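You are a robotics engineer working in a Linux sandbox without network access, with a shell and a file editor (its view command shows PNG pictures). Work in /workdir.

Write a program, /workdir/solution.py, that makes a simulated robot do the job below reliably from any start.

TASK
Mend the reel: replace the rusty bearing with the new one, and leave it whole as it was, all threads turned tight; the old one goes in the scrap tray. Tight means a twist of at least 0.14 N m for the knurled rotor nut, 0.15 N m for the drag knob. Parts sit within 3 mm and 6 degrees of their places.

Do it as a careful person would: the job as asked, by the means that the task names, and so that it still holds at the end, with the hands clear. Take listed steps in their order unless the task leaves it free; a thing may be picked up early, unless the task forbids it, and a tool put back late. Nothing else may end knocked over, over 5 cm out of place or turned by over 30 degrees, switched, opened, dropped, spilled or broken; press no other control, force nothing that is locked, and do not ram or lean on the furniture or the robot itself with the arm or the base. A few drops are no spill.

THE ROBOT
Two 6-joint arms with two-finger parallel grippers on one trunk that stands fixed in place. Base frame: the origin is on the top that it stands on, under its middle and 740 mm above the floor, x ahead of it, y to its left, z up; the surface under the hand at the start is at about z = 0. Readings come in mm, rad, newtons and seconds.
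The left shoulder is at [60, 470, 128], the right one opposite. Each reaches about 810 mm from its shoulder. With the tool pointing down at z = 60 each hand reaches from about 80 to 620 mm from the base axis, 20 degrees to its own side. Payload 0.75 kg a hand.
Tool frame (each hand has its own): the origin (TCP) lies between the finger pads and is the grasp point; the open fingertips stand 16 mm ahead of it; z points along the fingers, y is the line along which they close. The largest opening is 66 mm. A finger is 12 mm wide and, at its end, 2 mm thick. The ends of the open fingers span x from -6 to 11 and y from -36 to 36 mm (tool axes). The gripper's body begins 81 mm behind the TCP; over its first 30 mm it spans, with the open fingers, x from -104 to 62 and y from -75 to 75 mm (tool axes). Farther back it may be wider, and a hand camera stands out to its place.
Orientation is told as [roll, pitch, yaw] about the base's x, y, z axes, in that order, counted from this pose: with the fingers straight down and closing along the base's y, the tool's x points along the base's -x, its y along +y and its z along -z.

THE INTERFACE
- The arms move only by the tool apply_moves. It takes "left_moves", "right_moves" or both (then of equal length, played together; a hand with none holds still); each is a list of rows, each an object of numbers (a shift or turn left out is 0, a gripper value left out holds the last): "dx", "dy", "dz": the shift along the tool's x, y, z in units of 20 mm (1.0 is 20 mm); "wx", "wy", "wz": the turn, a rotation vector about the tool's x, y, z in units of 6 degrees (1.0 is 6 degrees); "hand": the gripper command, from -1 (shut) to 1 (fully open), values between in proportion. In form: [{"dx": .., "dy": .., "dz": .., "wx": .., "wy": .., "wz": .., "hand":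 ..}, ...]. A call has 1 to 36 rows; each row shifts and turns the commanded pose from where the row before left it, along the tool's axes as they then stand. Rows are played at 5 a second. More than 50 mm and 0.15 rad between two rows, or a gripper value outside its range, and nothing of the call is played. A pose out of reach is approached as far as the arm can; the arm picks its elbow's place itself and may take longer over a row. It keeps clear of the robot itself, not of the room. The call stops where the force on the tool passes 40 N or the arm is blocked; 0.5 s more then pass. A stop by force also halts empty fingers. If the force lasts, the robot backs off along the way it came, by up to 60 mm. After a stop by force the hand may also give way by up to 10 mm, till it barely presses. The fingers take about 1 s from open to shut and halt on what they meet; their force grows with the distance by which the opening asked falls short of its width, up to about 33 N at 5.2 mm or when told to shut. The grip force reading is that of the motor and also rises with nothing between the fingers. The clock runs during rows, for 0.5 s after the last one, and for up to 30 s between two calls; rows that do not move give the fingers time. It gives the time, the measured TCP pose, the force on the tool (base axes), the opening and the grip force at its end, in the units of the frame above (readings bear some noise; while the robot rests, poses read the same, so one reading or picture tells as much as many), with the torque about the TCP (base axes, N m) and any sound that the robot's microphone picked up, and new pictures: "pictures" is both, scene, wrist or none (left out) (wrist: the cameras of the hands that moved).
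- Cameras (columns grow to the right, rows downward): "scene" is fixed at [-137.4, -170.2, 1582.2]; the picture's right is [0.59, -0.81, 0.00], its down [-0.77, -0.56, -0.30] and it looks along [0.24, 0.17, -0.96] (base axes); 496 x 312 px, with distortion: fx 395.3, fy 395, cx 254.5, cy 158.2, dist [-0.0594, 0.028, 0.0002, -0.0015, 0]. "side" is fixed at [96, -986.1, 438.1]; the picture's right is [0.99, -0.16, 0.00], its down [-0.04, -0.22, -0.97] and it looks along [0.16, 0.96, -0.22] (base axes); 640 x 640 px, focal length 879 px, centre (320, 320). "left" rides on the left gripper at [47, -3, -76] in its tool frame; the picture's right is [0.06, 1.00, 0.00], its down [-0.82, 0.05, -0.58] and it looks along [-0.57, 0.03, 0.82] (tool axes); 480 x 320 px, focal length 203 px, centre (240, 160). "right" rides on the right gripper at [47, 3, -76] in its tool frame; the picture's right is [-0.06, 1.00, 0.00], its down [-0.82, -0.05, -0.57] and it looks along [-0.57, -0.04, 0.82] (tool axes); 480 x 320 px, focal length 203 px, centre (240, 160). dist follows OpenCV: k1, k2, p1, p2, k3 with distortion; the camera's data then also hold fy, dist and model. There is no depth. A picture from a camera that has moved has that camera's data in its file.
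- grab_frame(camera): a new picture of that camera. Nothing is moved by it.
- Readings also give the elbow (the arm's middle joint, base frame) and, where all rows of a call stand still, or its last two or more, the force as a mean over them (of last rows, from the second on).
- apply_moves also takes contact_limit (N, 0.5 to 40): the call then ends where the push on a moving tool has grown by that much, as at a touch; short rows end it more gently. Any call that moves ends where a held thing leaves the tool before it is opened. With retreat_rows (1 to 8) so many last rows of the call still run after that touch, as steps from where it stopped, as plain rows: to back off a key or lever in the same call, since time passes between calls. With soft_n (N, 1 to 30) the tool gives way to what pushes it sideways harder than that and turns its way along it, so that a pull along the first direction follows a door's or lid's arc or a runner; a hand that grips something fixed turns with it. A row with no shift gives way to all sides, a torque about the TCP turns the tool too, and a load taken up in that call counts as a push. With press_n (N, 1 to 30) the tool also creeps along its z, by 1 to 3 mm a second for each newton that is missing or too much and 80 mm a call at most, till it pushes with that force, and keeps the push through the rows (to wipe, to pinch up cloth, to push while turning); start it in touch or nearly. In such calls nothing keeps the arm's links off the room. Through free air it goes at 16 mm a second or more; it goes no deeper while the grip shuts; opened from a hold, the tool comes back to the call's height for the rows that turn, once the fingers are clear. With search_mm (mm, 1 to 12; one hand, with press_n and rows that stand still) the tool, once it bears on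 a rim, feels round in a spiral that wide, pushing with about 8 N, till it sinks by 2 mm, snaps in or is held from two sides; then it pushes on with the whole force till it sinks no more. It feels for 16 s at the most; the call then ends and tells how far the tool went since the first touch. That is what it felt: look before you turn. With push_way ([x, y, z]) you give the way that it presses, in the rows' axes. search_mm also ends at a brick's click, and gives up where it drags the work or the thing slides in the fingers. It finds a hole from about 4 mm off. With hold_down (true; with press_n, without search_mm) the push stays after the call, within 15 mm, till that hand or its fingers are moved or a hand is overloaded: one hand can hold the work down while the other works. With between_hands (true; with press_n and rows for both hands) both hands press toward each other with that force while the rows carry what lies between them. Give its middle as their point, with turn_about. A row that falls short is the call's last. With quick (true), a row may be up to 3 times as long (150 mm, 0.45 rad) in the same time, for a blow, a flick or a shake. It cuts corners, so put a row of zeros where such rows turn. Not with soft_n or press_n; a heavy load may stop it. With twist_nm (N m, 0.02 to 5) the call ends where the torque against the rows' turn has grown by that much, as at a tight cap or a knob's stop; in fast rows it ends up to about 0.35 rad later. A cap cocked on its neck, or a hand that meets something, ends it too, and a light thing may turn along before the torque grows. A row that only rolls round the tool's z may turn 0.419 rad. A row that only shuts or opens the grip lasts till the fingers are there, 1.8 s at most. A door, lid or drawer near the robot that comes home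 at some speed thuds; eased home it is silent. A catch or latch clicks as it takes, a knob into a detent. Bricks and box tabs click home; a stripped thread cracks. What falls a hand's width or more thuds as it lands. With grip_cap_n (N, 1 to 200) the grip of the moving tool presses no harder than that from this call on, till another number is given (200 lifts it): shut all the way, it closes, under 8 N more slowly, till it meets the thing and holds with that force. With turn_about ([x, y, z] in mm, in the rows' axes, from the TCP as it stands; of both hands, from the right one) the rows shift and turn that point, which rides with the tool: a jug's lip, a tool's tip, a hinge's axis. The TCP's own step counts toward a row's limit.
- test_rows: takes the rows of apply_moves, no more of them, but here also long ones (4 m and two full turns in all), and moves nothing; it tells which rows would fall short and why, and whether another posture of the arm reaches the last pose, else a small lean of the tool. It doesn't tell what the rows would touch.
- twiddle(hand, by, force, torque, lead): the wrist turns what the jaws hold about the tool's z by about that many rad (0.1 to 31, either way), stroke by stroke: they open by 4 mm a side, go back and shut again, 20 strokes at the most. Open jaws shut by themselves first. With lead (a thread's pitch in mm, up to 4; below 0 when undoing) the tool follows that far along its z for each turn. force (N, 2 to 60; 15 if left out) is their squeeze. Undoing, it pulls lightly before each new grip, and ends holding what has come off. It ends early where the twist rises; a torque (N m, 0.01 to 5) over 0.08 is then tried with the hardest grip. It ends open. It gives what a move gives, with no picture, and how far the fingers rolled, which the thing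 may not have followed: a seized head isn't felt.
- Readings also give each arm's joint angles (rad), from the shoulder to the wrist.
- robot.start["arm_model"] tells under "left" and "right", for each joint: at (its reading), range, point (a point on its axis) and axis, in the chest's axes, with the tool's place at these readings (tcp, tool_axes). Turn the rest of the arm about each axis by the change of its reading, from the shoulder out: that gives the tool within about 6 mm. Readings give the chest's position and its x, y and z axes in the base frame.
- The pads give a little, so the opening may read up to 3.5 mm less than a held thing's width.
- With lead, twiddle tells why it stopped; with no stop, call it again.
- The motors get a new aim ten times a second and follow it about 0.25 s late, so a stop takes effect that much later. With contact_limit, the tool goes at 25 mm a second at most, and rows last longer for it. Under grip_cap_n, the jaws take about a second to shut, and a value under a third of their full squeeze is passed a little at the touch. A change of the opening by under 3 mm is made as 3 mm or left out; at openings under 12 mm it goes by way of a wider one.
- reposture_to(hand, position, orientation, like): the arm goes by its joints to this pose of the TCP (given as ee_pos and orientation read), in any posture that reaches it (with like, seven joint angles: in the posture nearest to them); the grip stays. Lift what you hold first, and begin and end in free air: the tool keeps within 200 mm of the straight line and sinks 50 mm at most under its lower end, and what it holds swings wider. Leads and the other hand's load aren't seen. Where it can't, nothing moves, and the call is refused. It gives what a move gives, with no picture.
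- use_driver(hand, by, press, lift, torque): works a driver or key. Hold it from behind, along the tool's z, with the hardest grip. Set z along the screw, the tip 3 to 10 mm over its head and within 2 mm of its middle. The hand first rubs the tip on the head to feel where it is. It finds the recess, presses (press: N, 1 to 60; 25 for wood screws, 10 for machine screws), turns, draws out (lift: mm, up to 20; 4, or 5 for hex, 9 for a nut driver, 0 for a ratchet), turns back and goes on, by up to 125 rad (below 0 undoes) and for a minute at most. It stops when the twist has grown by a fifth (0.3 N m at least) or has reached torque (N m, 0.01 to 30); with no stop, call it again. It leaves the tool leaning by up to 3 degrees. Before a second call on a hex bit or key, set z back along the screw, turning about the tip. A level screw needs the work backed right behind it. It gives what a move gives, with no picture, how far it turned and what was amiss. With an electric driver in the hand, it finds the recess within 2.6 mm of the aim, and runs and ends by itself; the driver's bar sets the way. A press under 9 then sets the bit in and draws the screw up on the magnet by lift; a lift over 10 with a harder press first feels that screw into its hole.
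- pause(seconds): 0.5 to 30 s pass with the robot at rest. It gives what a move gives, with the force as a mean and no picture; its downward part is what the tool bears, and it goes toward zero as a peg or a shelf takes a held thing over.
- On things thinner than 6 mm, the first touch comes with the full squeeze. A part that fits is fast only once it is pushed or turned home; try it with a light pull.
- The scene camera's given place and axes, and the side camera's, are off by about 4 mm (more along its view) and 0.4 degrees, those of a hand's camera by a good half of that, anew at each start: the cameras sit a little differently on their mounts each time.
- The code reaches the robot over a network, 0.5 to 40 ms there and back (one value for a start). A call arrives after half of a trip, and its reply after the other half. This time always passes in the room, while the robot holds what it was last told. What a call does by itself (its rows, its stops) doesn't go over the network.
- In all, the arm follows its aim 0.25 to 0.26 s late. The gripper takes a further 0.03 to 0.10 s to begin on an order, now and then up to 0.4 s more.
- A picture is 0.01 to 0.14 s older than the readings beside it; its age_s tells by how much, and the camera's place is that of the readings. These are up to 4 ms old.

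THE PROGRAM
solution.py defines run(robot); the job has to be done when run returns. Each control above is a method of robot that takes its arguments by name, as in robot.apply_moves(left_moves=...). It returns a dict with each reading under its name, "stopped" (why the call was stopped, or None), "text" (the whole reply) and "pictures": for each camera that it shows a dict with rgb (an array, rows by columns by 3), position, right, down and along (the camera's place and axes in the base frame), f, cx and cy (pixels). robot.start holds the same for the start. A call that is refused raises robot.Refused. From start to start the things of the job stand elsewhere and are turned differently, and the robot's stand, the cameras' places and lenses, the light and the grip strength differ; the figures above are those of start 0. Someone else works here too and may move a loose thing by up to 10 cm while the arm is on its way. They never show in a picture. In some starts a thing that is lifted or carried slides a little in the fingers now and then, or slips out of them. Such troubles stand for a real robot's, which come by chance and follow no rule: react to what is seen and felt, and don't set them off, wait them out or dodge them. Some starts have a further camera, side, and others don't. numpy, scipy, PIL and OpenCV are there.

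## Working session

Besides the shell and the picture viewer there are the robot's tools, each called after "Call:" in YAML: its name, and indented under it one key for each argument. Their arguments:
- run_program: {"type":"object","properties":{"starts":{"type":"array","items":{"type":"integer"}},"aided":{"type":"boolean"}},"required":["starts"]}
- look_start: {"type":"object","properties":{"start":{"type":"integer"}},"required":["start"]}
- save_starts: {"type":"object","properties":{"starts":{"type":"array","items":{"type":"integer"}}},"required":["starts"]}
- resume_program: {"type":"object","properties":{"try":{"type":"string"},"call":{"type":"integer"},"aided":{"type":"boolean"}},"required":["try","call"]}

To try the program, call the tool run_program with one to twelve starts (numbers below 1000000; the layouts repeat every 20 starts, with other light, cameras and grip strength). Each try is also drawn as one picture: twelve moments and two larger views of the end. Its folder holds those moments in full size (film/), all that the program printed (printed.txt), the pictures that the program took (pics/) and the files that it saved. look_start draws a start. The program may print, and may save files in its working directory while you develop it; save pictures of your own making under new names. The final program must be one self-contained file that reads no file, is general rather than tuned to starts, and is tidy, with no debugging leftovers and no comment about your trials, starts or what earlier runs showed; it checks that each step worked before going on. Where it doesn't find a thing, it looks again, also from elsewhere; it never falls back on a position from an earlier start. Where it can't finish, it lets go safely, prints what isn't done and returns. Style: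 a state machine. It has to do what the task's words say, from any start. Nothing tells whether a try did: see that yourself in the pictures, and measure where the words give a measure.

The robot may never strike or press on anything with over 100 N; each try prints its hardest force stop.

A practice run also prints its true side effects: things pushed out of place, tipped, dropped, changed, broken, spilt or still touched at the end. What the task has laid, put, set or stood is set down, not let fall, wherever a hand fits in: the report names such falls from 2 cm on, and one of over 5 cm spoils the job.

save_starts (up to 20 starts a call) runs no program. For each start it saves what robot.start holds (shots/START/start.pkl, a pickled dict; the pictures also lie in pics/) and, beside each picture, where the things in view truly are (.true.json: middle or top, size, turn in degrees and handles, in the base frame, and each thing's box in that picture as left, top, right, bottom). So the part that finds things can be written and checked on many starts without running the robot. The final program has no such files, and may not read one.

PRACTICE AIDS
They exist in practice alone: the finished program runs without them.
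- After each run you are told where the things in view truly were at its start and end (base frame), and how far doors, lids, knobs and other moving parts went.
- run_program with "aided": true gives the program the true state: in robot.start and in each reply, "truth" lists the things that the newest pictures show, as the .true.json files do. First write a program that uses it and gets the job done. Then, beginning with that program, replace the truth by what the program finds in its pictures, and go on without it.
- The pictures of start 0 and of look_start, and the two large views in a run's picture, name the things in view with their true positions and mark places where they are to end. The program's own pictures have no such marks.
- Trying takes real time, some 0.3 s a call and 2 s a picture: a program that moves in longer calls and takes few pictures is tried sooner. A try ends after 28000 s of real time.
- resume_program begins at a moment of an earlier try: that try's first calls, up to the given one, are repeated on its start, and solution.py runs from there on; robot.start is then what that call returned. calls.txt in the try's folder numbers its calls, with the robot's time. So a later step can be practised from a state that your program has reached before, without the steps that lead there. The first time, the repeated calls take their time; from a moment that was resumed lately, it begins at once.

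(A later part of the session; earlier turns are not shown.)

```bash
cd /workdir && cat src/30_kin.py src/35_cal.py src/40_arm.py
```

```text
# ---------------------------------------------------------------- kinematics

class Linkage:
    """An arm's six joints: waist, shoulder, elbow, forearm roll, wrist pitch and wrist roll."""

    AXES = np.eye(3)[[2, 1, 1, 2, 1, 2]]

    def __init__(self, model, chest):
        used = [i for i, (low, high) in enumerate(model["range"]) if high > low]
        axes, points, angles = (np.array(model[key], float)[used] for key in ("axis", "point", "at"))
        straight, places = Pose(np.array(chest, float)), []
        for axis, point, angle in zip(axes, points, angles):
            places.append(straight.apply(point))
            back = rot(-angle * axis / norm(axis))
            straight = straight @ Pose(point - back @ point, back)
        self.shoulder = places[1]
        self.upper = (places[2] - places[1]) * [1, 0, 1]
        self.fore = norm(places[4] - places[2])
        self.hand = norm(straight.apply(np.array(model["tcp"], float)) - places[4])
        self.span = norm(self.upper) + self.fore - 14
        self.low, self.high = np.array(model["range"], float)[used].T

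    def forward(self, joints):
        """The tool's pose, and its twist for a turn of each joint."""
        pose, axes, points = Pose(self.shoulder), [], []
        links = (0 * UP, self.upper, 0 * UP, self.fore * UP, 0 * UP, self.hand * UP)
        for axis, angle, link in zip(self.AXES, joints, links):
            axes.append(pose.R @ axis)
            points.append(pose.p)
            turn = rot(axis * angle)
            pose = pose @ Pose(turn @ link, turn)
        return pose, np.c_[np.cross(axes, pose.p - points), axes].T

    def inverse(self, position, axes):
        """Joint angles (elbow up), elbow and wrist for tool poses; out of reach the arm is stretched."""
        wrist = position - self.hand * axes[..., 2]
        x, y, z = np.moveaxis(wrist - self.shoulder, -1, 0)
        out, upper = np.hypot(x, y), norm(self.upper)
        far = np.clip(np.hypot(out, z), 10, upper + self.fore - 1e-6)
        waist = np.arctan2(y, x)
        rise = np.arctan2(out, z) - np.arccos((upper ** 2 + far ** 2 - self.fore ** 2) / (2 * upper * far))
        slope = rise + np.pi - np.arccos((upper ** 2 + self.fore ** 2 - far ** 2) / (2 * upper * self.fore))
        shoulder = rise - np.arctan2(self.upper[0], self.upper[2])
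        forearm = Rotation.from_euler("ZY", np.stack([waist, slope], -1)).as_matrix()
        m = np.swapaxes(forearm, -1, -2) @ axes
        joints = np.stack([waist, shoulder, slope - shoulder, np.arctan2(m[..., 1, 2], m[..., 0, 2]),
                           np.arccos(np.clip(m[..., 2, 2], -1, 1)), np.arctan2(m[..., 2, 1], -m[..., 2, 0])], -1)
        return joints, wrist - self.fore * forearm[..., 2], wrist

    def joints(self, pose):
        return self.inverse(pose.p, pose.R)[0]


class Calibration:
    """A Kalman filter for what the readings do not tell: the true poses of a tool and of its camera.

    The state holds the camera's seat (6), the joints' offsets (6), the sag of shoulder and elbow (2),
    a shift of the whole arm (3) and a slow drift of that shift over the table (9).
    """

    STRAY = spread(0.3, 0.3, 0.3, 0.1 * DEG, 0.1 * DEG, 0.1 * DEG)

    def __init__(self, linkage, mount):
        self.linkage, self.mount = linkage, mount
        self.middle = vec(250, 0.25 * linkage.shoulder[1], 200)
        self.cov = spread(2, 2, 3, *[0.25 * DEG] * 3, *vec(1.2, 0.8, 0.8, 2.5, 1.5, 3, 0.5, 0.5) * DEG,
                          10, 10, 10, *[0.7] * 9)
        self.state = np.zeros(len(self.cov))
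        shift = self.effect(tool_pose(self.middle, 0))[:3]
        self.cov = np.linalg.inv(np.linalg.inv(self.cov) + shift.T @ np.linalg.inv(spread(7, 7, 4)) @ shift)

    def effect(self, read):
        """The tool's twist for a change of each state."""
        jacobian = self.linkage.forward(self.linkage.joints(read))[1]
        shift = np.eye(6, 3)
        return np.hstack([np.zeros((6, 6)), jacobian, jacobian[:, 1:3] * jacobian[2, 1:3] / 400, shift,
                          np.kron((read.p - self.middle) / 200, shift)])

    def tool(self, read):
        return read.moved(self.effect(read) @ self.state)

    def reading(self, tool):
        """The pose that is read when the tool truly stands at this one."""
        read = tool
        for _ in range(3):
            read = tool.moved(-self.effect(read) @ self.state)
        return read

    def camera(self, read):
        return self.tool(read) @ Pose(np.zeros(3)).moved(self.state[:6]) @ self.mount

    def sway(self, read, thing, held):
        """How a thing seems to move in the picture for a change of each state, and the scatter of that."""
        tool = self.tool(read)
        lever = np.eye(6)
        lever[:3, 3:] = -skew(thing.p - tool.p)
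        effect = self.effect(read) * (not held)
        effect[:, :6] = np.kron(np.eye(2), tool.R)
        return -lever @ effect, lever @ self.STRAY @ lever.T

    def doubt(self, read, thing, held=False):
        """The covariance of where a thing at a known pose seems to be."""
        sway, stray = self.sway(read, thing, held)
        return sway @ self.cov @ sway.T + 4 * stray

    def learn(self, read, view, found, thing=None):
        """Takes in a fit of a fixed thing whose pose is known, or else of the fingers."""
        relative = view.pose.inverse() @ found.pose
        before, prior = self.state, np.linalg.inv(self.cov)
        for _ in range(3):
            known = thing or self.tool(read)
            sway, stray = self.sway(read, known, thing is None)
            damping = np.linalg.inv(np.eye(6) + found.weight @ stray)
            pull = damping @ (found.weight @ (self.camera(read) @ relative).minus(known) + found.pull)
            self.cov = np.linalg.inv(prior + sway.T @ damping @ found.weight @ sway)
            self.state = self.state + self.cov @ (sway.T @ pull + prior @ (before - self.state))


# ---------------------------------------------------------------- moving an arm

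def station_poses(stations):
    """Tool positions and axes for stations: rows of x, y, z, yaw and lean."""
    stations = np.asarray(stations, float)
    axes = Rotation.from_euler("ZY", stations[..., 3:] * [1, -1]).as_matrix() @ TOOL_DOWN
    return stations[..., :3], axes


def station_of(tool, near):
    """The station of a tool pose, with the yaw that lies nearest to near."""
    yaw = near + wrap(np.arctan2(-tool.R[0, 1], tool.R[1, 1]) - near)
    return np.r_[tool.p, yaw, np.arctan2(-tool.R[2, 0], -tool.R[2, 2])]


def raised(station, by):
    return station + vec(0, 0, by, 0, 0)


def at_height(station, z):
    return raised(station, z - station[2])


class Play:
    """A Kalman filter for how far each joint's aim must lead it before it moves.

    The state holds the error of the aim as it is reckoned here (6), each joint's sag (6) and friction (6),
    and how much the shoulder's sag and friction grow with the reach (2).
    """

    WANDER = vec(0.8, 2.2, 2.2, 1.2, 2.2, 1.8) / 1000
    NOISE = vec(1, 2, 2.5, 2, 3.5, 3.5) / 1000

    def __init__(self, linkage):
        self.linkage = linkage
        self.state = np.r_[np.zeros(6), 0, -16, -6, 0, -1, 0, 2, 17, 9, 2, 4, 4, -6, 2.5] / 1000
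        self.cov = spread(*np.r_[np.zeros(6), 0.3, 5, 3, 1, 2, 1, 1, 3, 2.5, 1, 1.5, 1.5, 2, 1.5] / 1000)

    def restart(self, position):
        """The aim has been set anew, to about the pose that is read at this position."""
        lever = np.eye(6)
        lever[:3, 3:] = skew(position)
        self.state[:6] = self.cov[:6] = self.cov[:, :6] = 0
        self.cov[:6, :6] = lever @ spread(3, 3, 3, 0.01, 0.01, 0.01) @ lever.T

    def effect(self, joints, ways):
        pose, jacobian = self.linkage.forward(joints)
        lever = np.eye(6)
        lever[:3, 3:] = -skew(pose.p)
        load = np.eye(6)[1] * (-jacobian[2, 1] - 400) / 100
        return np.c_[np.linalg.solve(jacobian, lever), np.eye(6), np.diag(ways), load, load * ways]

    def lead(self, joints, ways):
        return self.effect(joints, ways) @ self.state

    def forget(self, way):
        self.cov += min(way / 100 + 0.02, 1.5) * spread(*np.zeros(6), *self.WANDER, *0.15 * self.WANDER, 0, 0)

    def learn(self, joints, ways, leads):
        for row, lead, noise in itertools.compress(zip(self.effect(joints, ways), leads, self.NOISE), ways):
            scatter = np.sqrt(row @ self.cov @ row + noise ** 2)
            gain = self.cov @ row / scatter ** 2
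            self.state += gain * np.clip(wrap(lead) - row @ self.state, -2.5 * scatter, 2.5 * scatter)
            self.cov -= np.outer(gain, row @ self.cov)


class Arm:
    """Moves one hand between stations, in true coordinates, making up for the joints' friction."""

    STILL = vec(0.7, 1.5, 1.5, 3, 3, 5) / 1000

    def __init__(self, robot, side, readings):
        self.robot, self.side, self.readings = robot, side, readings
        self.linkage = Linkage(readings["arm_model"][side], readings["chest position"])
        self.calibration = Calibration(self.linkage, self.read.inverse() @ View(readings["pictures"][side]).pose)
        self.play = Play(self.linkage)
        self.play.restart(self.read.p)
        self.aim = self.read
        self.calibrated = False

    def value(self, name):
        return self.readings[f"{self.side}_{name}"]

    @property
    def read(self):
        turn = Rotation.from_euler("xyz", self.value("orientation")).as_matrix()
        return Pose(vec(*self.value("ee_pos")), turn @ TOOL_DOWN)

    @property
    def tool(self):
        return self.calibration.tool(self.read)

    @property
    def width(self):
        return self.value("width")

    @property
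    def joints(self):
        return self.linkage.joints(self.read)

    @property
    def station(self):
        return station_of(self.tool, self.joints[0] - self.joints[5])

    def readings_at(self, stations):
        """Nearly the positions and axes that are read at these stations."""
        position, axes = station_poses(stations)
        last = Pose(position[-1], axes[-1])
        read = self.calibration.reading(last)
        return position + read.p - last.p, read.R @ last.R.T @ axes

    def limbs(self, stations):
        """Points along the arm's links at each station, and whether the arm reaches it with ease."""
        linkage, (position, axes) = self.linkage, self.readings_at(stations)
        joints, elbow, wrist = linkage.inverse(position, axes)
        out = wrist - linkage.shoulder
        reached = ((norm(out) < linkage.span) & (norm(out[:, :2]) > 160) & (abs(joints[:, 0] - stations[:, 3]) < 2.9)
                   & ((joints > linkage.low + 0.02) & (joints < linkage.high - 0.02)).all(1))
        chain = [wrist + 70 * axes[..., 2], wrist, elbow, linkage.shoulder + 0 * elbow]
        points = [a + share * (b - a) for a, b in zip(chain, chain[1:]) for share in np.arange(0, 1, 0.125)]
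        return np.stack(points, 1) + (stations[:, :3] - position)[:, None], reached

    def within_reach(self, stations):
        """The station or stations, drawn in toward the shoulder as far as is needed."""
        position, axes = self.readings_at(np.atleast_2d(stations))
        out = position - self.linkage.hand * axes[..., 2] - self.linkage.shoulder
        room = np.sqrt(np.maximum((self.linkage.span - 1) ** 2 - out[:, 2:] ** 2, 0))
        shift = out[:, :2] * np.maximum(1 - room / norm(out[:, :2])[:, None], 0)
        return stations - np.pad(shift, ((0, 0), (0, 3))).reshape(np.shape(stations))

    def bearing(self, point):
        """The way from the shoulder to a point, seen from above."""
        return np.arctan2(*(point[:2] - self.linkage.shoulder[:2])[::-1])

    def send(self, rows, **options):
        """Plays rows; tells whether they were ended by the twist_nm given in the options."""
        for first in range(0, len(rows), 36):
            self.readings = self.robot.apply_moves(**{f"{self.side}_moves": rows[first:first + 36]}, **options)
            reason = self.readings["stopped"]
            if reason:
                self.aim = self.read
                self.play.restart(self.aim.p)
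                if "twist_nm" in options and "torque" in reason:
                    return True
                raise Trouble(f"the {self.side} arm was {reason}")
        return False

    def rows_to(self, aim):
        twist = (self.aim.inverse() @ aim).minus(Pose(np.zeros(3)))
        count = int(max(norm(twist[:3]) / 48, norm(twist[3:]) / 0.145)) + 1
        self.aim = aim
        turn = twist[3:] / count
        return [dict(zip(("dx", "dy", "dz", "wx", "wy", "wz"),
                         np.r_[twist[:3] @ rot(turn * i) / count / 20, turn / (6 * DEG)].tolist()))
                for i in range(count)]

    def glide(self, *targets, step=30.0, trust=8.0):
        """Goes straight from station to station, easing in at the last.

        A miss of less than trust is put down to friction and learnt from; a larger one to a touch.
        """
        here, path = self.station, []
        start = here
        for target in targets:
            count = int(max(norm(target[:3] - here[:3]) / step, abs(target[3:] - here[3:]).max() / 0.11) - 0.05) + 1
            path += list(np.linspace(here, target, count + 1)[1:])
            here = target
        if len(path) > 1:
            path[-1:] = [here + (path[-2] - here) * share for share in (0.5, 0.2, 0)]
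        passed, aim, ways, rows = self.joints, self.linkage.joints(self.aim), np.zeros(6), []
        for station in path:
            joints = self.linkage.joints(self.calibration.reading(Pose(*station_poses(station))))
            moves = abs(joints - passed) > self.STILL
            ways = np.where(moves, np.sign(joints - passed), ways)
            passed = np.where(moves, joints, passed)
            aim = np.where(ways != 0, joints + self.play.lead(joints, ways), aim)
            rows += self.rows_to(self.linkage.forward(aim)[0])
        self.send(rows)
        self.play.forget(norm(here[:3] - start[:3]))
        if norm(self.station[:3] - here[:3]) < trust:
            self.play.learn(self.joints, ways, aim - self.joints)

    def settle(self, target, within=0.6):
        """Corrects till the hand stands at a station."""
        for _ in range(5):
            miss = abs(self.station - target)
            if norm(miss[:2]) < within and miss[2] < 2 * within and miss[3:].max() < 2 * DEG:
                break
            self.glide(target)

    def creep(self, target, step=3.0, lag=4.0):
        """Sinks or rises to a station in short steps; tells whether something held it back."""
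        z = self.station[2]
        way = np.sign(target[2] - z)
        for z in np.linspace(z, target[2], int(abs(target[2] - z) / step) + 2)[1:]:
            self.glide(at_height(target, z), trust=2.5)
            if way * (z - self.station[2]) > lag:
                return True
        return False

    def slack(self):
        """Rows that take the push out of the joints and leave the hand where it is."""
        return self.rows_to(self.linkage.forward(self.joints + self.play.lead(self.joints, np.zeros(6)))[0])

    def roll(self, angle, step=0.4, **options):
        """Turns the hand about its own axis, anticlockwise from above."""
        count = int(abs(angle) / step) + 1
        self.aim = self.aim @ Pose(np.zeros(3), rot(-angle * UP))
        return self.send([{"wz": -angle / count / (6 * DEG)}] * count, **options)

    def grip(self, width, force=200):
        self.send(self.slack() + [{"hand": float(np.clip(width / 33 - 1, -1, 1))}], grip_cap_n=force)

    def look(self):
        """A picture from the hand's camera, with its true pose; at first the fingers in it tell how it sits."""
        self.send([{"dz": 0.0}], pictures="wrist")
        view, calibration = View(self.readings["pictures"][self.side]), self.calibration
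        view.pose = calibration.camera(self.read)
        if not self.calibrated:
            doubt = calibration.doubt(self.read, self.tool, held=True)
            calibration.learn(self.read, view, fit(view, lambda eye: finger_outline(self.width), self.tool, doubt, 500, 3))
            view.pose = calibration.camera(self.read)
        blind_fingers(view, self.tool, self.width)
        return view
```

```bash
cd /workdir && cat src/50_things.py src/55_spot.py
```

```text
# ---------------------------------------------------------------- the things of the job

@dataclass
class Solid:
    """A rounded box that stands on the table; its two x faces may slope inward."""
    pose: Pose
    x: tuple = (0, 0)
    y: tuple = (0, 0)
    radius: float = 0.0
    top: float = 0.0
    slopes: tuple = (0, 0)

    def distance(self, points):
        x, y, z = np.moveaxis(self.pose.local(points), -1, 0)
        level = np.clip(z, 0, self.top)
        dx = np.maximum(self.x[0] + self.slopes[0] * level - x, x - self.x[1] + self.slopes[1] * level)
        dy = np.maximum(self.y[0] - y, y - self.y[1])
        flat = np.hypot(np.maximum(dx, 0), np.maximum(dy, 0)) + np.minimum(np.maximum(dx, dy), 0) - self.radius
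        over = z - self.top
        return np.hypot(np.maximum(flat, 0), np.maximum(over, 0)) + np.minimum(np.maximum(flat, over), 0)

    def corners(self):
        rim = ring(self.radius, 0, 12).points
        return self.pose.apply(np.vstack([rim + corner for corner in itertools.product(self.x, self.y, (0, self.top))]))


@dataclass(eq=False)
class Part:
    """A round part that rides on the reel's shaft. Its heights count from its foot."""
    name: str
    seat: float             # the height of its foot when it is home
    height: float
    width: float            # where the fingers take it
    grip: float             # the TCP's height then
    rings: tuple            # radius and height of each round edge
    body: tuple             # radius, bottom and top of each cylinder that it is made of
    tilts: tuple            # at which it may come to rest, in degrees; none over 90 if both its ends are alike
    thread: float = 0.0     # the length of its thread
    clarity: float = 0.85   # the share of its outline that shows in a picture, as a rule
    pose: Pose = None
    place: str = "shaft"    # or "hand", "table", "tray", "lost"
    home: bool = True       # on its seat, and tight if it has a thread
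    handled: int = 0        # how often it has been gone for
    keyed = False           # whether its turn about the shaft matters

    @property
    def over(self):
        """How far it stands over its seat."""
        return round(self.pose.p[2] - self.seat, 3)

    def top(self, pose):
        """The height of what the fingers have to pass."""
        return pose.apply(self.corners())[:, 2].max()

    def fits(self, width):
        """Whether fingers that have shut to this width can be holding it."""
        return self.width - 7 < width < self.width + 2

    def shows(self, found, share):
        """Whether a fit has found this share of what shows of it as a rule."""
        return found.support > share * self.clarity and found.count > 30

    def middle(self, pose):
        return pose.apply(UP * self.height / 2)

    def outline(self, eye):
        """Its round edges and its flanks; an edge within a face is lost where the eye only grazes that."""
        edges = [ring(radius, z, 48 if radius > 10 else 16) for radius, z in self.rings
                 if abs(eye[2] - z) > 0.3 * norm(eye) or not any(r > radius and abs(h - z) < 1 for r, h in self.rings)]
        away = norm(eye[:2])
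        for radius, bottom, top in self.body:
            if radius > 10 and away > 0.6 * abs(eye[2] - top) + radius:
                for side in (-1, 1):
                    foot = rot(side * np.arccos(radius / away) * UP) @ vec(*eye[:2], 0) * radius / away
                    edges.append(edge(foot + UP * (bottom + 1), foot + UP * (top - 1), int((top - bottom) / 1.6)))
        outline = sum(edges[1:], edges[0])
        return outline[~hidden(eye, outline.points, self.cylinders())]

    def cylinders(self, foot=(0, 0, 0)):
        return [(foot[0], foot[1], radius - 0.3, foot[2] + bottom + 0.3, foot[2] + top - 0.3)
                for radius, bottom, top in self.body]

    def corners(self):
        return np.vstack([ring(radius, z, 12).points for radius, *ends in self.body for z in ends])

    def solid(self, pose):
        middle, corners = self.middle(pose), pose.apply(self.corners())
        return Solid(upright(*middle[:2]), radius=norm((corners - middle)[:, :2]).max(), top=self.top(pose))

    def resting(self, axes, point):
        """Its pose with these axes when it rests on the ground at this point."""
        foot = point - axes[:, 2] * self.height / 2
        return Pose(vec(*foot[:2], point[2] - (self.corners() @ axes[2]).min()), axes)

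    def doubt(self, pose, shift, turn=4 * DEG):
        """The covariance of a resting pose whose place and turn are known so well."""
        if tipped(pose):
            return spread(shift, shift, 2, 4 * DEG, 4 * DEG, turn)
        return spread(shift, shift, 1, 0.5 * DEG, 0.5 * DEG, self.keyed * turn + 1e-3)

    def fit_resting(self, view, point, shift):
        """The best fit among all the ways in which it may rest near this point of the ground."""
        fits = []
        for tilt in self.tilts:
            for yaw in np.arange(0, 360, 30 if self.keyed or tilt % 180 else 360):
                guess = self.resting(rot(UP * yaw * DEG) @ rot([0, tilt * DEG, 0]), point)
                cov = self.doubt(guess, shift, 12 * DEG)
                fits.append(fit(view, self.outline, guess, cov, 300 if tilt % 180 else 900, 2))
                fits[-1].merit -= 4 * (0 < tilt < 90)
        return max(fits, key=lambda found: found.merit)


class Rotor(Part):
    """A cup with two arms along its x and the bail between them, toward its -y."""

    keyed = True

    def outline(self, eye):
        outline = super().outline(eye)
        for x, y in itertools.product((-1, 1), (-8.3, 8.3)):
            outline = outline + edge((x * 35, y, 58), (x * 42, y, 58), 4)
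            if x * eye[0] < 20:
                outline = outline + edge((x * 34, y, 26), (x * 34, y, 56), 10)
        return outline

    def top(self, pose):
        return pose.p[2] + self.rings[0][1]

    def corners(self):
        return self.solid(upright(0, 0)).corners()

    def solid(self, pose):
        return Solid(upright(*pose.p[:2], 0, heading(pose)), (0, 0), (-10, 0), 48, pose.p[2] + self.height)


def tipped(pose):
    """Whether a part's axis is far from plumb."""
    return norm(pose.R[:2, 2]) > 0.12


def heading(pose):
    """The way that a thing points, seen from above: that of its x, or of its axis if it is tipped."""
    x, y, _ = pose.R[:, 2 if tipped(pose) else 0]
    return np.arctan2(y, x)


def squared(held):
    """A part's pose in the tool frame once the fingers have shut on it and centred it between them."""
    axis = held.R[:, 2]
    return Pose(held.p * [1, 0, 1], rot(np.cross(axis, axis * [1, 0, 1])) @ held.R)


def reel_parts():
    """The parts on the shaft from the bottom up, and the new bearing."""
    races = tuple(itertools.product((6.25, 8.36, 11.9), (0, 16)))
    bearing = (95, 16, 27.5, 23.5, ((13.9, 0.2), (13.7, 15.6), *races), ((13.9, 0, 16),), (0, 25, 90))
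    stack = [
        Part("rusty bearing", *bearing),
        Rotor("rotor", 90, 60, 56, 28, ((23.5, 29.5), (6.17, 29.5), (27.6, 24.3)), ((25, 20, 29), (27, 10, 24)),
              (0,), clarity=0.7),
        Part("rotor nut", 119, 36, 27, 39, ((10.85, 0.4), (6.16, 0), (13.1, 20.4), (13.1, 36), (6.16, 35.9)),
             ((11, 0, 20), (13.4, 20, 36)), (0, 90, 180), thread=6),
        Part("spool", 126, 46, 57.5, 44, ((28.65, 0.6), (28.85, 45.5), (3.43, 46)), ((28.8, 0, 45),), (0, 90, 180)),
        Part("drag pack", 172, 12, 31.5, 19.5, ((15.75, 0.8), (3.45, 0), (15.45, 12), (3.45, 12)), ((15.8, 0, 12),),
             (0, 25, 90)),
        Part("drag knob", 184, 28, 39, 18, ((19.55, 0.6), (3.45, 0), (18.4, 12.8)), ((19.3, 0, 13), (5, 13, 28)),
             (0, 25, 90, 128, 180), thread=6, clarity=0.73)]
    return stack, Part("new bearing", *bearing, place="table", home=False)


PLATE_X, PLATE_Y, PLATE_TOP = (-39.1, 129.6), (-64.3, 64.3), 6.7
CORK = vec(99.8, 0, 148)
SLEEVE_TOP, SHAFT_TOP = 158.0, 194.0
TRAY_FLOOR = 4.0
PITCH = 1.0


def rectangle(x, y):
    return [(x[0], y[0]), (x[1], y[0]), (x[1], y[1]), (x[0], y[1])]


def stand_outline(eye):
    """The green plate with its screws and the rod's cork end, about the foot of the reel's axis."""
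    outline = ring(13.8, CORK[2], 32, CORK[:2])
    corners = rectangle(PLATE_X, PLATE_Y)
    facing = (eye[1] < PLATE_Y[0], eye[0] > PLATE_X[1], eye[1] > PLATE_Y[1], eye[0] < PLATE_X[0])
    for a, b, near in zip(corners, corners[1:] + corners[:1], facing):
        z = 2.2 if near else PLATE_TOP
        outline = outline + edge((*a, z), (*b, z), 30, "green")
    for screw in rectangle((-26.6, 117.1), (-51.9, 51.9)):
        outline = outline + ring(6.95, 7.9, 10, screw)
    return outline


def stand_solids(reel):
    """Plate, gear housing, sleeve, shaft, rod and crank."""
    return [Solid(reel, PLATE_X, PLATE_Y, 0, 10), Solid(reel, radius=30, top=95),
            Solid(reel, radius=6, top=SLEEVE_TOP), Solid(reel, radius=3, top=SHAFT_TOP),
            Solid(reel, (0, 100), (0, 0), 8, 80), Solid(reel, (100, 100), (0, 0), 16, CORK[2]),
            Solid(reel, (-60, 0), (35, 55), 6, 60), Solid(reel, (-62, -62), (60, 80), 14, 60)]


def tray_outline(eye):
    corners = rectangle((-60, 60), (-50, 50))
    facing = (eye[1] < -50, eye[0] > 60, eye[1] > 50, eye[0] < -60)
    edges = []
    for a, b, near in zip(corners, corners[1:] + corners[:1], facing):
        z = 1 if near else 29
        edges.append(edge((*a, z), (*b, z), 24, "red")[3:-3])
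    return sum(edges[1:], edges[0])


def tray_solids(tray):
    return [Solid(tray, (a[0], b[0]), (a[1], b[1]), 3, 30)
            for a, b in itertools.combinations(sorted(rectangle((-58, 58), (-48, 48))), 2) if a[0] == b[0] or a[1] == b[1]]


# ---------------------------------------------------------------- finding things from afar by their colours

COLOURS = ("other", "dark", "wood", "white", "grey", "blue", "red", "green")
WORK_AREA = ((-60, 640), (-560, 680))


def grid(x, y, step, z=0.0):
    """Points that fill a rectangle, edges included, at most a step apart."""
    xs, ys = (np.linspace(low, high, int(np.ceil((high - low) / step)) + 1) for low, high in (x, y))
    return np.array([(a, b, z) for a in xs for b in ys])


def border(x, y, step, z=0.0):
    points = grid(x, y, step, z)
    return points[np.isin(points[:, 0], x) | np.isin(points[:, 1], y)]


def colour_labels(view):
    """Each pixel's place in COLOURS, with the light judged from the table's wood."""
    image = cv2.GaussianBlur(view.rgb, (0, 0), 0.6) + 1
    pixels = view.project(grid((60, 450), (-400, 400), 15))
    table = image[tuple(np.int32(pixels[view.sees(pixels)]).T[::-1])]
    table = table[table[:, 0] > 1.4 * table[:, 2]]
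    if len(table) > 20:
        image *= vec(145, 108, 74) / np.median(table, 0)
    red, green, blue = np.moveaxis(image, -1, 0)
    tests = (red < 85, (red > 1.12 * green) & (green > 1.22 * blue), (blue > 120) & (blue > 0.7 * red),
             (blue > 0.75 * red) & (red < 125), (blue > 1.05 * red) & (blue > 45),
             red > 2.1 * green, (green > 1.2 * red) & (green > 1.1 * blue))
    labels = np.zeros(red.shape, int)
    for label, test in enumerate(tests, 1):
        labels[test] = label
    return labels * (view.blind == 0)


@dataclass
class Pattern:
    """How a thing looks from afar: groups of its points, each with what the colours there count."""
    colour: str
    groups: list
    enough: float
    turn: float = np.pi     # how far it may be turned either way

    def score(self, view, labels, places):
        turns = Rotation.from_euler("z", places[:, 2:]).as_matrix().transpose(0, 2, 1)
        total = 0
        for points, counts in self.groups:
            seen = view.read(labels, view.project(points @ turns + (places * [1, 1, 0])[:, None]))
            total = total + np.array([counts.get(colour, 0) for colour in COLOURS])[seen].mean(1)
        return total

    def spot(self, view):
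        """The upright pose on the table that suits the picture best, or None."""
        labels, random = colour_labels(view), np.random.default_rng(0)
        points = self.groups[0][0]
        pixels = np.r_[np.argwhere(labels == COLOURS.index(self.colour))[:, ::-1], [(0, 0)]]
        seeds = view.on_level(pixels, points[:, 2].mean())
        low, high = np.transpose(WORK_AREA)
        seeds = seeds[((seeds[:, :2] > low) & (seeds[:, :2] < high)).all(1)]
        if not len(seeds):
            return None
        places = np.c_[random.choice(seeds, 4000)[:, :2], random.uniform(-self.turn, self.turn, 4000)]
        size = np.ptp(points[:, 1])
        for scatter in (0.2, 0.12, 0.07, 0.04, 0.02, 0.01):
            best = places[np.argsort(-self.score(view, labels, places))[:50]]
            noise = random.standard_normal((1000, 3)) * vec(size, size, 2) * scatter
            places = np.r_[best, np.tile(best, (20, 1)) + noise]
        scores = self.score(view, labels, places)
        x, y, yaw = places[scores.argmax()]
        return upright(x, y, 0, yaw) if scores.max() > self.enough else None


def leaflet_face(points):
    """Points on the leaflet's sloping face, from their distances up it and across it."""
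    up, across, _ = points.T
    return np.c_[LEAFLET_FRONT + up * np.cos(LEAFLET_SLOPE), across, up * np.sin(LEAFLET_SLOPE)]


def leaflet_solids(leaflet):
    return [Solid(leaflet, (LEAFLET_FRONT, 97), (-210, 210), 4, 268, (1 / np.tan(LEAFLET_SLOPE), 0.15))]


LEAFLET_FRONT, LEAFLET_SLOPE = -96.0, 62 * DEG
PATTERNS = {
    "reel": Pattern("green", [(grid((-33, 123), (-58, 58), 12, 6), {"green": 1, "wood": -0.5}),
                              (border((-45, 136), (-70, 70), 10, 4), {"green": -1}),
                              (grid((-15, 15), (-15, 15), 10, 195), {"dark": 0.2, "grey": 0.2, "blue": 0.2, "green": -0.2}),
                              (grid((93, 107), (-7, 7), 7, CORK[2]), {"wood": 0.2, "green": -0.2})], 0.5),
    "tray": Pattern("red", [(grid((-55, 55), (-45, 45), 10, 24), {"red": 1}),
                            (border((-67, 67), (-57, 57), 10, 24), {"red": -0.7})], 0.6),
    "new bearing": Pattern("grey", [(ring(9, 16, 16).points, {"blue": 1, "grey": 0.7}),
                                    (ring(24, 4, 24).points, {"wood": 1, "green": 0.8, "red": 0.8, "grey": -1})], 1.3),
    "leaflet": Pattern("white", [(leaflet_face(grid((8, 289), (-202, 202), 25)), {"white": 1, "wood": -1}),
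                                 (leaflet_face(border((-10, 307), (-220, 220), 16)), {"white": -0.5})], 0.25, 60 * DEG)}


# ---------------------------------------------------------------- searching the table for a part

class Chart:
    """A search for a lost part: how likely it still is at each place of the table, and what has been tried."""

    CELL = 2.5

    def __init__(self, last, solids):
        (x0, x1), (y0, y1) = WORK_AREA
        self.points = np.moveaxis(np.mgrid[x0:x1:self.CELL, y0:y1:self.CELL, 10:11], 0, -1)[:, :, 0]
        self.hope = np.exp(-norm((self.points - last)[..., :2]) / 120) + 0.01
        for solid in solids:
            self.hope[solid.distance(self.points) < 0] = 0
        self.eyes = []      # where the camera has been
        self.suspects = []  # poses that are worth a closer look
        self.cleared = []   # points that have had one
        self.rounds = 0

    def near(self, point, radius):
        return norm((self.points - point)[..., :2]) < radius

    def next_point(self):
        """The place to look at next."""
        hope = cv2.GaussianBlur(self.hope, (0, 0), 30 / self.CELL) * np.sqrt(self.hope)
        point = self.points[np.unravel_index(hope.argmax(), hope.shape)]
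        self.hope[self.near(point, 40)] *= 0.3
        return point

    def spots(self, view, size, count=6):
        """The places that differ most from what is round them; the rest of the view counts as searched."""
        pixels = view.project(self.points)
        seen = view.sees(pixels) & (norm(self.points - view.pose.p) < 480)
        self.hope[seen] *= 0.1
        if not seen.any():
            return
        image = np.uint8(cv2.remap(view.rgb, np.float32(pixels), None, cv2.INTER_LINEAR))
        image[~seen] = np.median(image[seen], 0)
        usual = cv2.medianBlur(image, 2 * int(1.2 * size / self.CELL) + 1)
        odd = np.minimum(norm(np.log((image + 10.0) / (usual + 10.0))), 0.8) * seen
        odd = cv2.GaussianBlur(odd, (0, 0), size / self.CELL / 4)
        for point in self.cleared:
            odd[self.near(point, size / 2)] = 0
        for _ in range(count):
            if odd.max() > 0.15:
                point = self.points[np.unravel_index(odd.argmax(), odd.shape)]
                odd[self.near(point, size)] = 0
                yield point
```

```bash
cd /workdir && cat src/60_bench.py; cat harness.py; cat dev.py; cat build.py
```

```text
# ---------------------------------------------------------------- what stands where, and how to keep clear of it

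def hand_points(width):
    """Points on a hand's surface, in the tool frame."""
    fingers = [(x, side * (width / 2 + y), 16 - h) for side in (-1, 1) for h in (0, 8, 18, 30, 45, 60, 78)
               for x in np.linspace(-1.5 - 0.365 * h, min(8.2 + 0.2 * h, 18), 3) for y in (0, 2.5 + min(0.44 * h, 27))]
    boxes = (((-34, 16), (-75, 75), 78), ((16, 62), (-13, 13), 62), ((-104, -34), (-25, 25), 88))
    return np.vstack([fingers] + [grid(x, y, 13, -h) for x, y, h in boxes] + [border(x, y, 20, -h - 35) for x, y, h in boxes])


def clearance(arm, stations, points, solids):
    """The arm's least distance from the solids at each station; far below zero where it does not reach."""
    limbs, reached = arm.limbs(stations)
    position, axes = station_poses(stations)
    gaps = np.where(reached, 100.0, -1000.0)
    for solid in solids:
        gaps = np.minimum(gaps, solid.distance(limbs).min(1) - 32)
        near = reached & (solid.distance(position) < 200)
        surface = points @ axes[near].transpose(0, 2, 1) + position[near, None]
        gaps[near] = np.minimum(gaps[near], solid.distance(surface).min(1))
    return gaps


def along(stations, step):
    """Evenly spaced stations on the straight lines from the first given one through the others."""
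    legs = [np.linspace(a, b, int(max(norm((b - a)[:3]) / step, abs(b - a)[3:].max() * 275 / step)) + 2)[1:]
            for a, b in zip(stations, stations[1:])]
    return np.vstack(legs)


def route(arm, goal, points, solids, margin):
    """The lowest way to the goal that keeps the margin, or as much of it as its two ends keep."""
    start, shoulder = arm.station, arm.linkage.shoulder[:2]
    ends = np.clip(clearance(arm, np.array([start, goal]), points, solids) - 1, -5, margin)
    ways = [[goal]] if norm((goal - start)[:2]) < 20 or min(start[2], goal[2]) > 100 else []
    for z, radius in itertools.product((100, 130, 170, 210, 240, 270, 300, 330), (None, 330, 230)):
        up, over = (arm.within_reach(at_height(end, max(z, end[2]))) for end in (start, goal))
        middle = (up + over) / 2
        if radius:
            middle[:2] = shoulder + (middle[:2] - shoulder) * radius / norm(middle[:2] - shoulder)
        ways.append([up, middle, over, goal])
    best, most = None, -np.inf
    for way in ways:
        way = np.vstack([arm.within_reach(along([start] + way, 30))[:-1], goal])
        stations = along([start, *way], 11)
        wanted = np.minimum(*(np.minimum(end + 0.25 * norm(stations[:, :3] - at[:3]), margin)
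                              for end, at in zip(ends, (start, goal))))
        gaps = clearance(arm, stations, points, solids)
        spare = (gaps - wanted)[norm(stations[:, :3] - start[:3]) > 8].min(initial=0)
        if spare > most:
            best, most = way, spare
        if spare >= 0:
            break
    if most < 4 - margin:
        raise Trouble(f"the {arm.side} arm has no clear way")
    return best


class Bench:
    """Where the things of the job are known to be."""

    OPEN = 16       # the fingers open this much wider than a part
    HOVER = 65      # they come down to it from this height over its grip

    def __init__(self):
        self.stack, self.new = reel_parts()
        self.old = self.stack[0]
        self.whole = [self.new] + self.stack[1:]
        self.parts = self.stack + [self.new]
        self.reel = self.tray = self.leaflet = None
        self.shunned = []   # points where nothing could be set down

    def home(self, part, over=0.0):
        return self.reel @ upright(0, 0, part.seat + over)

    def tray_floor(self):
        return self.tray @ upright(0, 0, TRAY_FLOOR)

    def place_reel(self, pose):
        self.reel = pose
        for part in self.stack:
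            part.pose = self.home(part)

    def put(self, part, place, pose=None):
        """Notes where a part has got to."""
        self.stack = [other for other in self.stack if other is not part] + [part] * (place == "shaft")
        part.place, part.pose, part.home = place, pose or part.pose, False

    def next_part(self):
        """The part that is to go onto the shaft now, if any is."""
        return self.whole[len(self.stack)] if self.old.place == "tray" and self.stack != self.whole else None

    def undone(self):
        return (["the rusty bearing is not in the tray"] * (self.old.place != "tray")
                + [f"the {part.name} is not at its place" + " and tight" * (part.thread > 0)
                   for part in self.whole if not part.home])

    def solids(self, without=None):
        solids = [Solid(upright(0, 0), (-40, 0), (0, 0), 50, 900)]
        solids += [Solid(upright(60, y), radius=105, top=30) for y in (-470, 470)]
        for pose, shape in ((self.reel, stand_solids), (self.tray, tray_solids), (self.leaflet, leaflet_solids)):
            solids += shape(pose) if pose else []
        for part in self.parts:
            if part.pose and part is not without and part.place not in ("hand", "lost"):
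                solids.append(part.solid(part.pose))
        return solids

    def in_tray(self, point):
        return bool(self.tray) and (abs(self.tray.local(point)[:2]) < (57, 47)).all()

    def ground(self, point):
        """The point of the table, the plate or the tray's floor that lies under this one."""
        on_plate = stand_solids(self.reel)[0].distance(point * [1, 1, 0]) < 0
        return vec(*point[:2], PLATE_TOP if on_plate else TRAY_FLOOR if self.in_tray(point) else 0)

    def mask(self, view):
        """Blinds a view to the tall things and to the parts whose places are known."""
        for solid in self.solids():
            if solid.top > 10 and not self.in_tray(solid.pose.p) or solid.radius > 10:
                view.cover(solid.corners())

    def mask_shaft(self, view, bottom):
        """Blinds a view to the sleeve and the shaft from this height up."""
        for radius, top in ((6, SLEEVE_TOP), (3, SHAFT_TOP)):
            if bottom < top:
                view.cover(self.reel.apply(np.vstack([ring(radius, z, 12).points for z in (bottom, top)])))

    def reel_outline(self, eye):
        """The stand, and the spool's rim while that is on the shaft."""
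        outline = stand_outline(eye)
        cylinders = [(0, 0, 28.5, 30, 95), (100, 0, 13.5, 0, 146)]
        for part in self.parts:
            if part.pose and part.place != "lost":
                cylinders += part.cylinders(self.reel.local(part.pose.p))
            if part.name == "spool" and part in self.stack:
                outline = outline + ring(28.9, 171.3, 60)
        return outline[~hidden(eye, outline.points, cylinders)]

    def vantages(self, arm, point, heights):
        """Clear stations from which the hand's camera has the point in sight, and the camera's place at each."""
        yaws = arm.bearing(point) + np.arange(-150, 151, 50) * DEG
        stations = arm.within_reach(np.array([(*point[:2] - back * z * toward(yaw), z, yaw, 0)
                                              for z, back, yaw in itertools.product(heights, (0, 0.5), yaws)]))
        position, axes = station_poses(stations)
        eyes, solids = position + axes @ arm.calibration.mount.p, self.solids()
        x, y, z = np.einsum("nij,ni->jn", axes, point - eyes)
        rays = np.linspace(eyes, point, 40)[:-2]
        good = ((-x > 0.08 * z) & (-x < 1.5 * z) & (abs(y) < 0.2 * z)
                & (clearance(arm, stations, hand_points(66), solids) > 14)
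                & np.all([solid.distance(rays) > 0 for solid in solids], (0, 1)))
        return stations[good], eyes[good]

    def grasps(self, arm, part, pose, lean=0.0, yaws=None):
        """Stations at which the fingers would stand round the part, and the clearance of the way down to each."""
        if yaws is None:
            yaws = heading(pose) + np.arange(0, 360, 180 if part.keyed or tipped(pose) else 15) * DEG
        way = arm.bearing(pose.p)
        stations = np.array([grasp_station(part, pose, way + wrap(yaw - way), lean) for yaw in yaws])
        column = np.vstack([raised(stations, by) for by in (0, 20, 40, self.HOVER)])
        gaps = clearance(arm, column, hand_points(opening(part)), self.solids(without=part))
        return stations, gaps.reshape(4, -1).min(0)

    def best_grasp(self, arm, part, pose, yaw, lean=0.0):
        """The roomiest grasp, turned as little from yaw as may be."""
        stations, gaps = self.grasps(arm, part, pose, lean)
        return stations[np.argmax(np.minimum(gaps, 14) - 1.5 * abs(stations[:, 3] - yaw))]

    def free_spot(self, part, takers, cost):
        """The cheapest place on the table with room for the part and for each (arm, lean, yaws) that handles it."""
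        spots = grid((-10, 450), (-400, 600), 16)
        avoided = [Solid(upright(*point[:2]), radius=10, top=1) for point in self.shunned]
        avoided += [Solid(self.tray, (-55, 55), (-45, 45), top=1)]
        if part is not self.new and self.new.place == "table":
            avoided.append(Solid(self.new.pose, radius=70, top=1))
        room = np.min([solid.distance(spots) for solid in self.solids(without=part) + avoided], 0)
        room -= part.solid(upright(0, 0)).radius
        for arm, lean, _ in takers:
            out = norm((spots - arm.linkage.shoulder)[:, :2])
            room[(out < 180) | (out > 580 + 200 * abs(lean))] = -1
        order = np.argsort(cost(spots))
        for margin in (22, 14, 7):
            for spot in spots[order][room[order] > margin]:
                pose = Pose(spot, self.reel.R)
                if all(self.grasps(arm, part, pose, *how)[1].max() > min(margin, 16) for arm, *how in takers):
                    return pose
        raise Trouble(f"there is no room on the table for the {part.name}")


def opening(part):
    return min(part.width + Bench.OPEN, 66)


def grasp_station(part, pose, yaw, lean=0.0):
    """Threaded parts are taken on the wrist's axis, the others nearer the middle of the fingertips."""
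    pad = vec(3 if lean or tipped(pose) else 0 if part.thread else 1.2, 0, 11)
    return np.r_[pose.apply(UP * (part.grip - pad[2])) - tool_pose(np.zeros(3), yaw, lean).apply(pad), yaw, lean]


# ================================================================ development harness
import pickle as _pk, sys as _sys, types as _types, os as _os, time as _time, glob as _glob, traceback as _tb, functools as _ft
np.set_printoptions(precision=1, suppress=True, linewidth=200)
_RESUME = None; _UNTIL = None; _HOOK = None; _J = [None]
_mod = _types.ModuleType('sol'); _sys.modules['sol'] = _mod
for _n, _c in list(globals().items()):
    if isinstance(_c, type) and _c.__module__ == Pose.__module__ and _c is not Pose: _c.__module__ = 'sol'; setattr(_mod, _n, _c)
Pose.__module__ = 'sol'; _mod.Pose = Pose
class _Log:
    def __init__(s, r, n=0):
        s.r = r; s.start = r.start; s.Refused = r.Refused; s.n = n; s.f = open('log.pk', 'wb'); s.truth = {}; s.put('start', {}, r.start)
    def __reduce__(s): return (int, ())
    def put(s, name, k, r):
        if r.get('pictures'):
            for t in r.get('truth', []): s.truth[t['name']] = dict(t, n=s.n)
        if 'left_ee_pos' in r: s.last = r
        r = dict(r); r['pictures'] = {c: dict(p, rgb=cv2.imencode('.png', p['rgb'])[1]) for c, p in r.get('pictures', {}).items()}
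        _pk.dump((s.n, name, k, r), s.f); s.f.flush()
    def __getattr__(s, name):
        def f(**k):
            r = getattr(s.r, name)(**k); s.n += 1; s.put(name, k, r)
            extra = [l for l in r['text'].split('\n') if not l.startswith(('left', 'right', 'chest', 't:', 'taken', 'truth', 'stop'))]
            if r.get('stopped') or extra: _say('  #%d STOP' % s.n, (r.get('stopped') or '')[:90], str(extra)[:200] if extra else '')
            return r
        return f
_det = open('detail.txt', 'w')
def _say(*a): print(*a, file=_det); _det.flush()
def _note(*w):
    self = _J[0]; a = self.arm; s = a.station if a else np.zeros(5)
    _say('  #%d' % self.robot.n, *w, '| st', s[:3] - [*self.bench.reel.p[:2], 0] if a else '', s[3:] / DEG, *(('F', np.array(a.value('ft_force')), 'Tz', a.value('ft_torque')[2], 'w', a.width, a.value('finger_force')) if a else ()))
def _fitnote(name, f, v, shape, guess):
    self = _J[0]; L = self.robot; a = self.arm; d = f.pose.minus(guess)
    held = ('held', (a.tool.inverse() @ f.pose).p, round(station_of(f.pose.inverse() @ a.tool, 0)[4] / DEG, 1)) if name.startswith('check') else ('at', f.pose.p, 'tilt %.0f' % (np.arccos(np.clip(f.pose.R[2, 2], -1, 1)) / DEG)) if 'reel' not in name else ()
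    _say('  #%d %s sup %.2f n %d' % (L.n, name, f.support, f.count), d[:3], d[3:] / DEG, *held)
    if not hasattr(v, 'im'): v.im = cv2.resize(np.uint8(v.rgb[..., ::-1]), None, fx=2, fy=2, interpolation=cv2.INTER_CUBIC); v.k = 0
    u = v.project(f.pose.apply(shape(f.pose.local(v.pose.p)).points))
    for p in u[v.sees(u)]: cv2.circle(v.im, tuple(int(x) for x in np.round(((p + .5) * 2 - .5) * 16)), 16, (0, 255, 255) if 'reel' in name else (255, 0, 255), -1, cv2.LINE_AA, 4)
    v.k += 1; cv2.putText(v.im, '%d %s %.2f' % (L.n, name, f.support), (6, 26 * v.k), 0, .8, (0, 255, 255), 2); _os.makedirs('o', exist_ok=True); cv2.imwrite('o/%04d.jpg' % L.n, v.im)
_fit = fit
def fit(view, shape, guess, cov, *a):
    f = _fit(view, shape, guess, cov, *a); who = _sys._getframe(1).f_code.co_name
    if who not in ('fit_resting', 'look'):
        _fitnote(who + ' ' + (shape.__self__.name if shape.__name__ == 'outline' else shape.__name__[:4]), f, view, shape, guess)
    return f
_resting = Part.fit_resting
def _fr2(part, view, point, shift):
    f = _resting(part, view, point, shift); _fitnote('resting ' + part.name, f, view, part.outline, Pose(point, f.pose.R)); return f
Part.fit_resting = _fr2
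def _state(fn):
    @_ft.wraps(fn)
    def g(self):
        L = self.robot; _os.makedirs('ck', exist_ok=True)
        for a in self.arms: a.readings = {k: v for k, v in a.readings.items() if k != 'pictures'}
        name = fn.__name__; part = self.part.name if self.part else ''
        if not self.chart: _pk.dump((name, self), open('ck/%d_%s.pk' % (L.n, name), 'wb'))
        if name != 'choose': _say('#%d t=%.0f %s %s' % (L.n, L.last['t'], name, part))
        if _UNTIL and _UNTIL(self, name): return None
        try: return fn(self)
        except Exception as e: _note('TROUBLE', e); raise
    return g
for _n, _c in list(vars(Job).items()):
    if callable(_c) and _c.__code__.co_argcount == 1 and _n != 'run': setattr(Job, _n, _state(_c))
def _after(cls, name, show):
    fn = getattr(cls, name)
    @_ft.wraps(fn)
    def g(*a, **k):
        r = fn(*a, **k); show(r, *a, **k); return r
    setattr(cls, name, g)
_after(Arm, 'creep', lambda r, a, *_, **k: _note('creep', r, *(('foot', _J[0].foot() - _J[0].bench.reel.p) if _J[0].held else ())))
_after(Worker, 'turn_thread', lambda r, j, *_, **k: _note('turn', r, j.part.over))
_after(Worker, 'plan_grasp', lambda r, j: _say('  grasp', r[0].side, r[1][:3], r[1][3:] / DEG, 'gap %.1f' % r[2]))
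_after(Worker, 'scan', lambda r, j, *n: _say('  scan', {k: v and (v.p[:2], round(heading(v) / DEG)) for k, v in r[0].items()}))
_after(Bench, 'free_spot', lambda r, *_: _say('  spot', r.p))
def run(robot):
    try:
        if _RESUME:
            folder, n, *which = _RESUME; L = _Log(robot, n)
            name, job = _pk.load(open(sorted(_glob.glob('/workdir/runs/%s/ck/%d_%s.pk' % (folder, n, which[0] if which else '*')), key=_os.path.getmtime)[0], 'rb'))
            job.robot = L; _J[0] = job
            for a in job.arms: a.robot = L
            if _HOOK: return _HOOK(job)
            Job.survey = getattr(Job, name); job.run()
        else:
            L = _Log(robot); _J[0] = job = Job(L); job.run()
    except Exception:
        _say(_tb.format_exc()); print(_tb.format_exc()[-700:])
    print('calls', L.n, 't', L.last['t'])
import glob,pickle,sys,time
for f in sorted(glob.glob('/workdir/src/*.py')): exec(compile(open(f).read(),f,'exec'))
from mont import mont
np.set_printoptions(precision=2,suppress=True,linewidth=200)
def load(r): return pickle.load(open(f'/workdir/runs/{r}/log.pkl','rb'))
def rpy2R(o): return Rotation.from_euler('xyz',o).as_matrix()@TOOL_DOWN
def frames(run,h='left'):
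    out=[]
    for i,(n,k,r,c) in enumerate(load(run)):
        if 'left_ee_pos' in r: last=r
        if h in r['pictures']: out.append((i,View(r['pictures'][h]),Pose(np.array(last[h+'_ee_pos'],float),rpy2R(last[h+'_orientation'])),last,r))
    return out
def draw(v,sets,scale=2,crop=None,text=''):
    im=cv2.resize(np.uint8(v.rgb[...,::-1]),None,fx=scale,fy=scale,interpolation=cv2.INTER_CUBIC)
    for P,col in zip(sets,((0,255,255),(255,0,255),(255,255,0),(0,255,0))):
        for u in P:
            if abs(u).max()<2000: cv2.circle(im,tuple(int(x) for x in np.round(((u+.5)*scale-.5)*16)),14,col,-1,cv2.LINE_AA,4)
    if crop: im=im[crop[1]*scale:crop[3]*scale,crop[0]*scale:crop[2]*scale].copy()
    cv2.putText(im,text,(4,16),0,.5,(0,255,255),1); return im
def shown(v,shape,pose):
    u=v.project(pose.apply(shape(pose.local(v.pose.p)).points)); return u[v.sees(u)]
def gn(f,z,width,n=2,eps=1e-4):
    """f(z)->(pixel residuals, prior residuals)"""
    for _ in range(n):
        r,p=f(z); r0=np.r_[r,p]; Jm=np.stack([(np.concatenate(f(z+eps*e))-r0)/eps for e in np.eye(len(z))],1); d=np.zeros(len(z))
        for k in range(6):
            w=np.r_[1/(1+((r0+Jm@d)[:len(r)]/width)**2),np.ones(len(p))]
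            H=Jm.T*w@Jm; d=-np.linalg.solve(H,Jm.T@(w*r0))
        z=z+d
    return z,f(z)[0],H
def calls(run):
    out=[]
    with open(f'/workdir/runs/{run}/log.pk','rb') as f:
        while True:
            try: out.append(pickle.load(f))
            except Exception: return out
def decoded(r):
    r=dict(r); r['pictures']={c:dict(p,rgb=cv2.imdecode(p['rgb'],1)) for c,p in r['pictures'].items()}; return r
import types as _types
_mod=_types.ModuleType('sol'); sys.modules['sol']=_mod
for _n,_c in list(globals().items()):
    if isinstance(_c,type): setattr(_mod,_n,_c)
def ck(run,n=None):
    fs=sorted(glob.glob(f'/workdir/runs/{run}/ck/*.pk'),key=lambda f:int(f.split('/')[-1].split('_')[0]))
    if n is not None: fs=[f for f in fs if int(f.split('/')[-1].split('_')[0])<=n]
    return pickle.load(open(fs[-1],'rb'))[1]
TN={'reel rotor':'rotor','loaded spool':'spool','knurled rotor nut':'rotor nut'}
def truth(r,job):
    """true foot poses of parts, in the base frame"""
    out={}
    for t in r.get('truth',[]):
        n=TN.get(t['name'],t['name']); P=[p for p in job.bench.parts if p.name==n]
        if not P: continue
        c=np.array(t['centre'])-[0,0,P[0].height/2]; a=np.radians(t['yaw'])
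        if n=='rotor': c=c-16*vec(np.cos(a),np.sin(a),0)
        out[n]=(upright(*c,a+np.pi/2),t['tilt'])
    return out
def views(run,job=None):
    job=job or ck(run)
    for n,name,k,r in calls(run):
        if name!='apply_moves': continue
        for a in job.arms:
            if a.side in r['pictures']:
                r=decoded(r); a.readings=r; v=View(r['pictures'][a.side]); v.pose=a.calibration.camera(a.read); blind_fingers(v,a.tool,a.width)
                yield n,a,v,r
import glob,sys
s=''.join(open(f).read() for f in sorted(glob.glob('/workdir/src/*.py')))
for a in sys.argv[1:]: s+=open(a).read() if a.endswith('.py') else '\n'+a+'\n'
open('/workdir/solution.py','w').write(s); compile(s,'solution.py','exec'); print(len(s.split('\n')),'lines')
```

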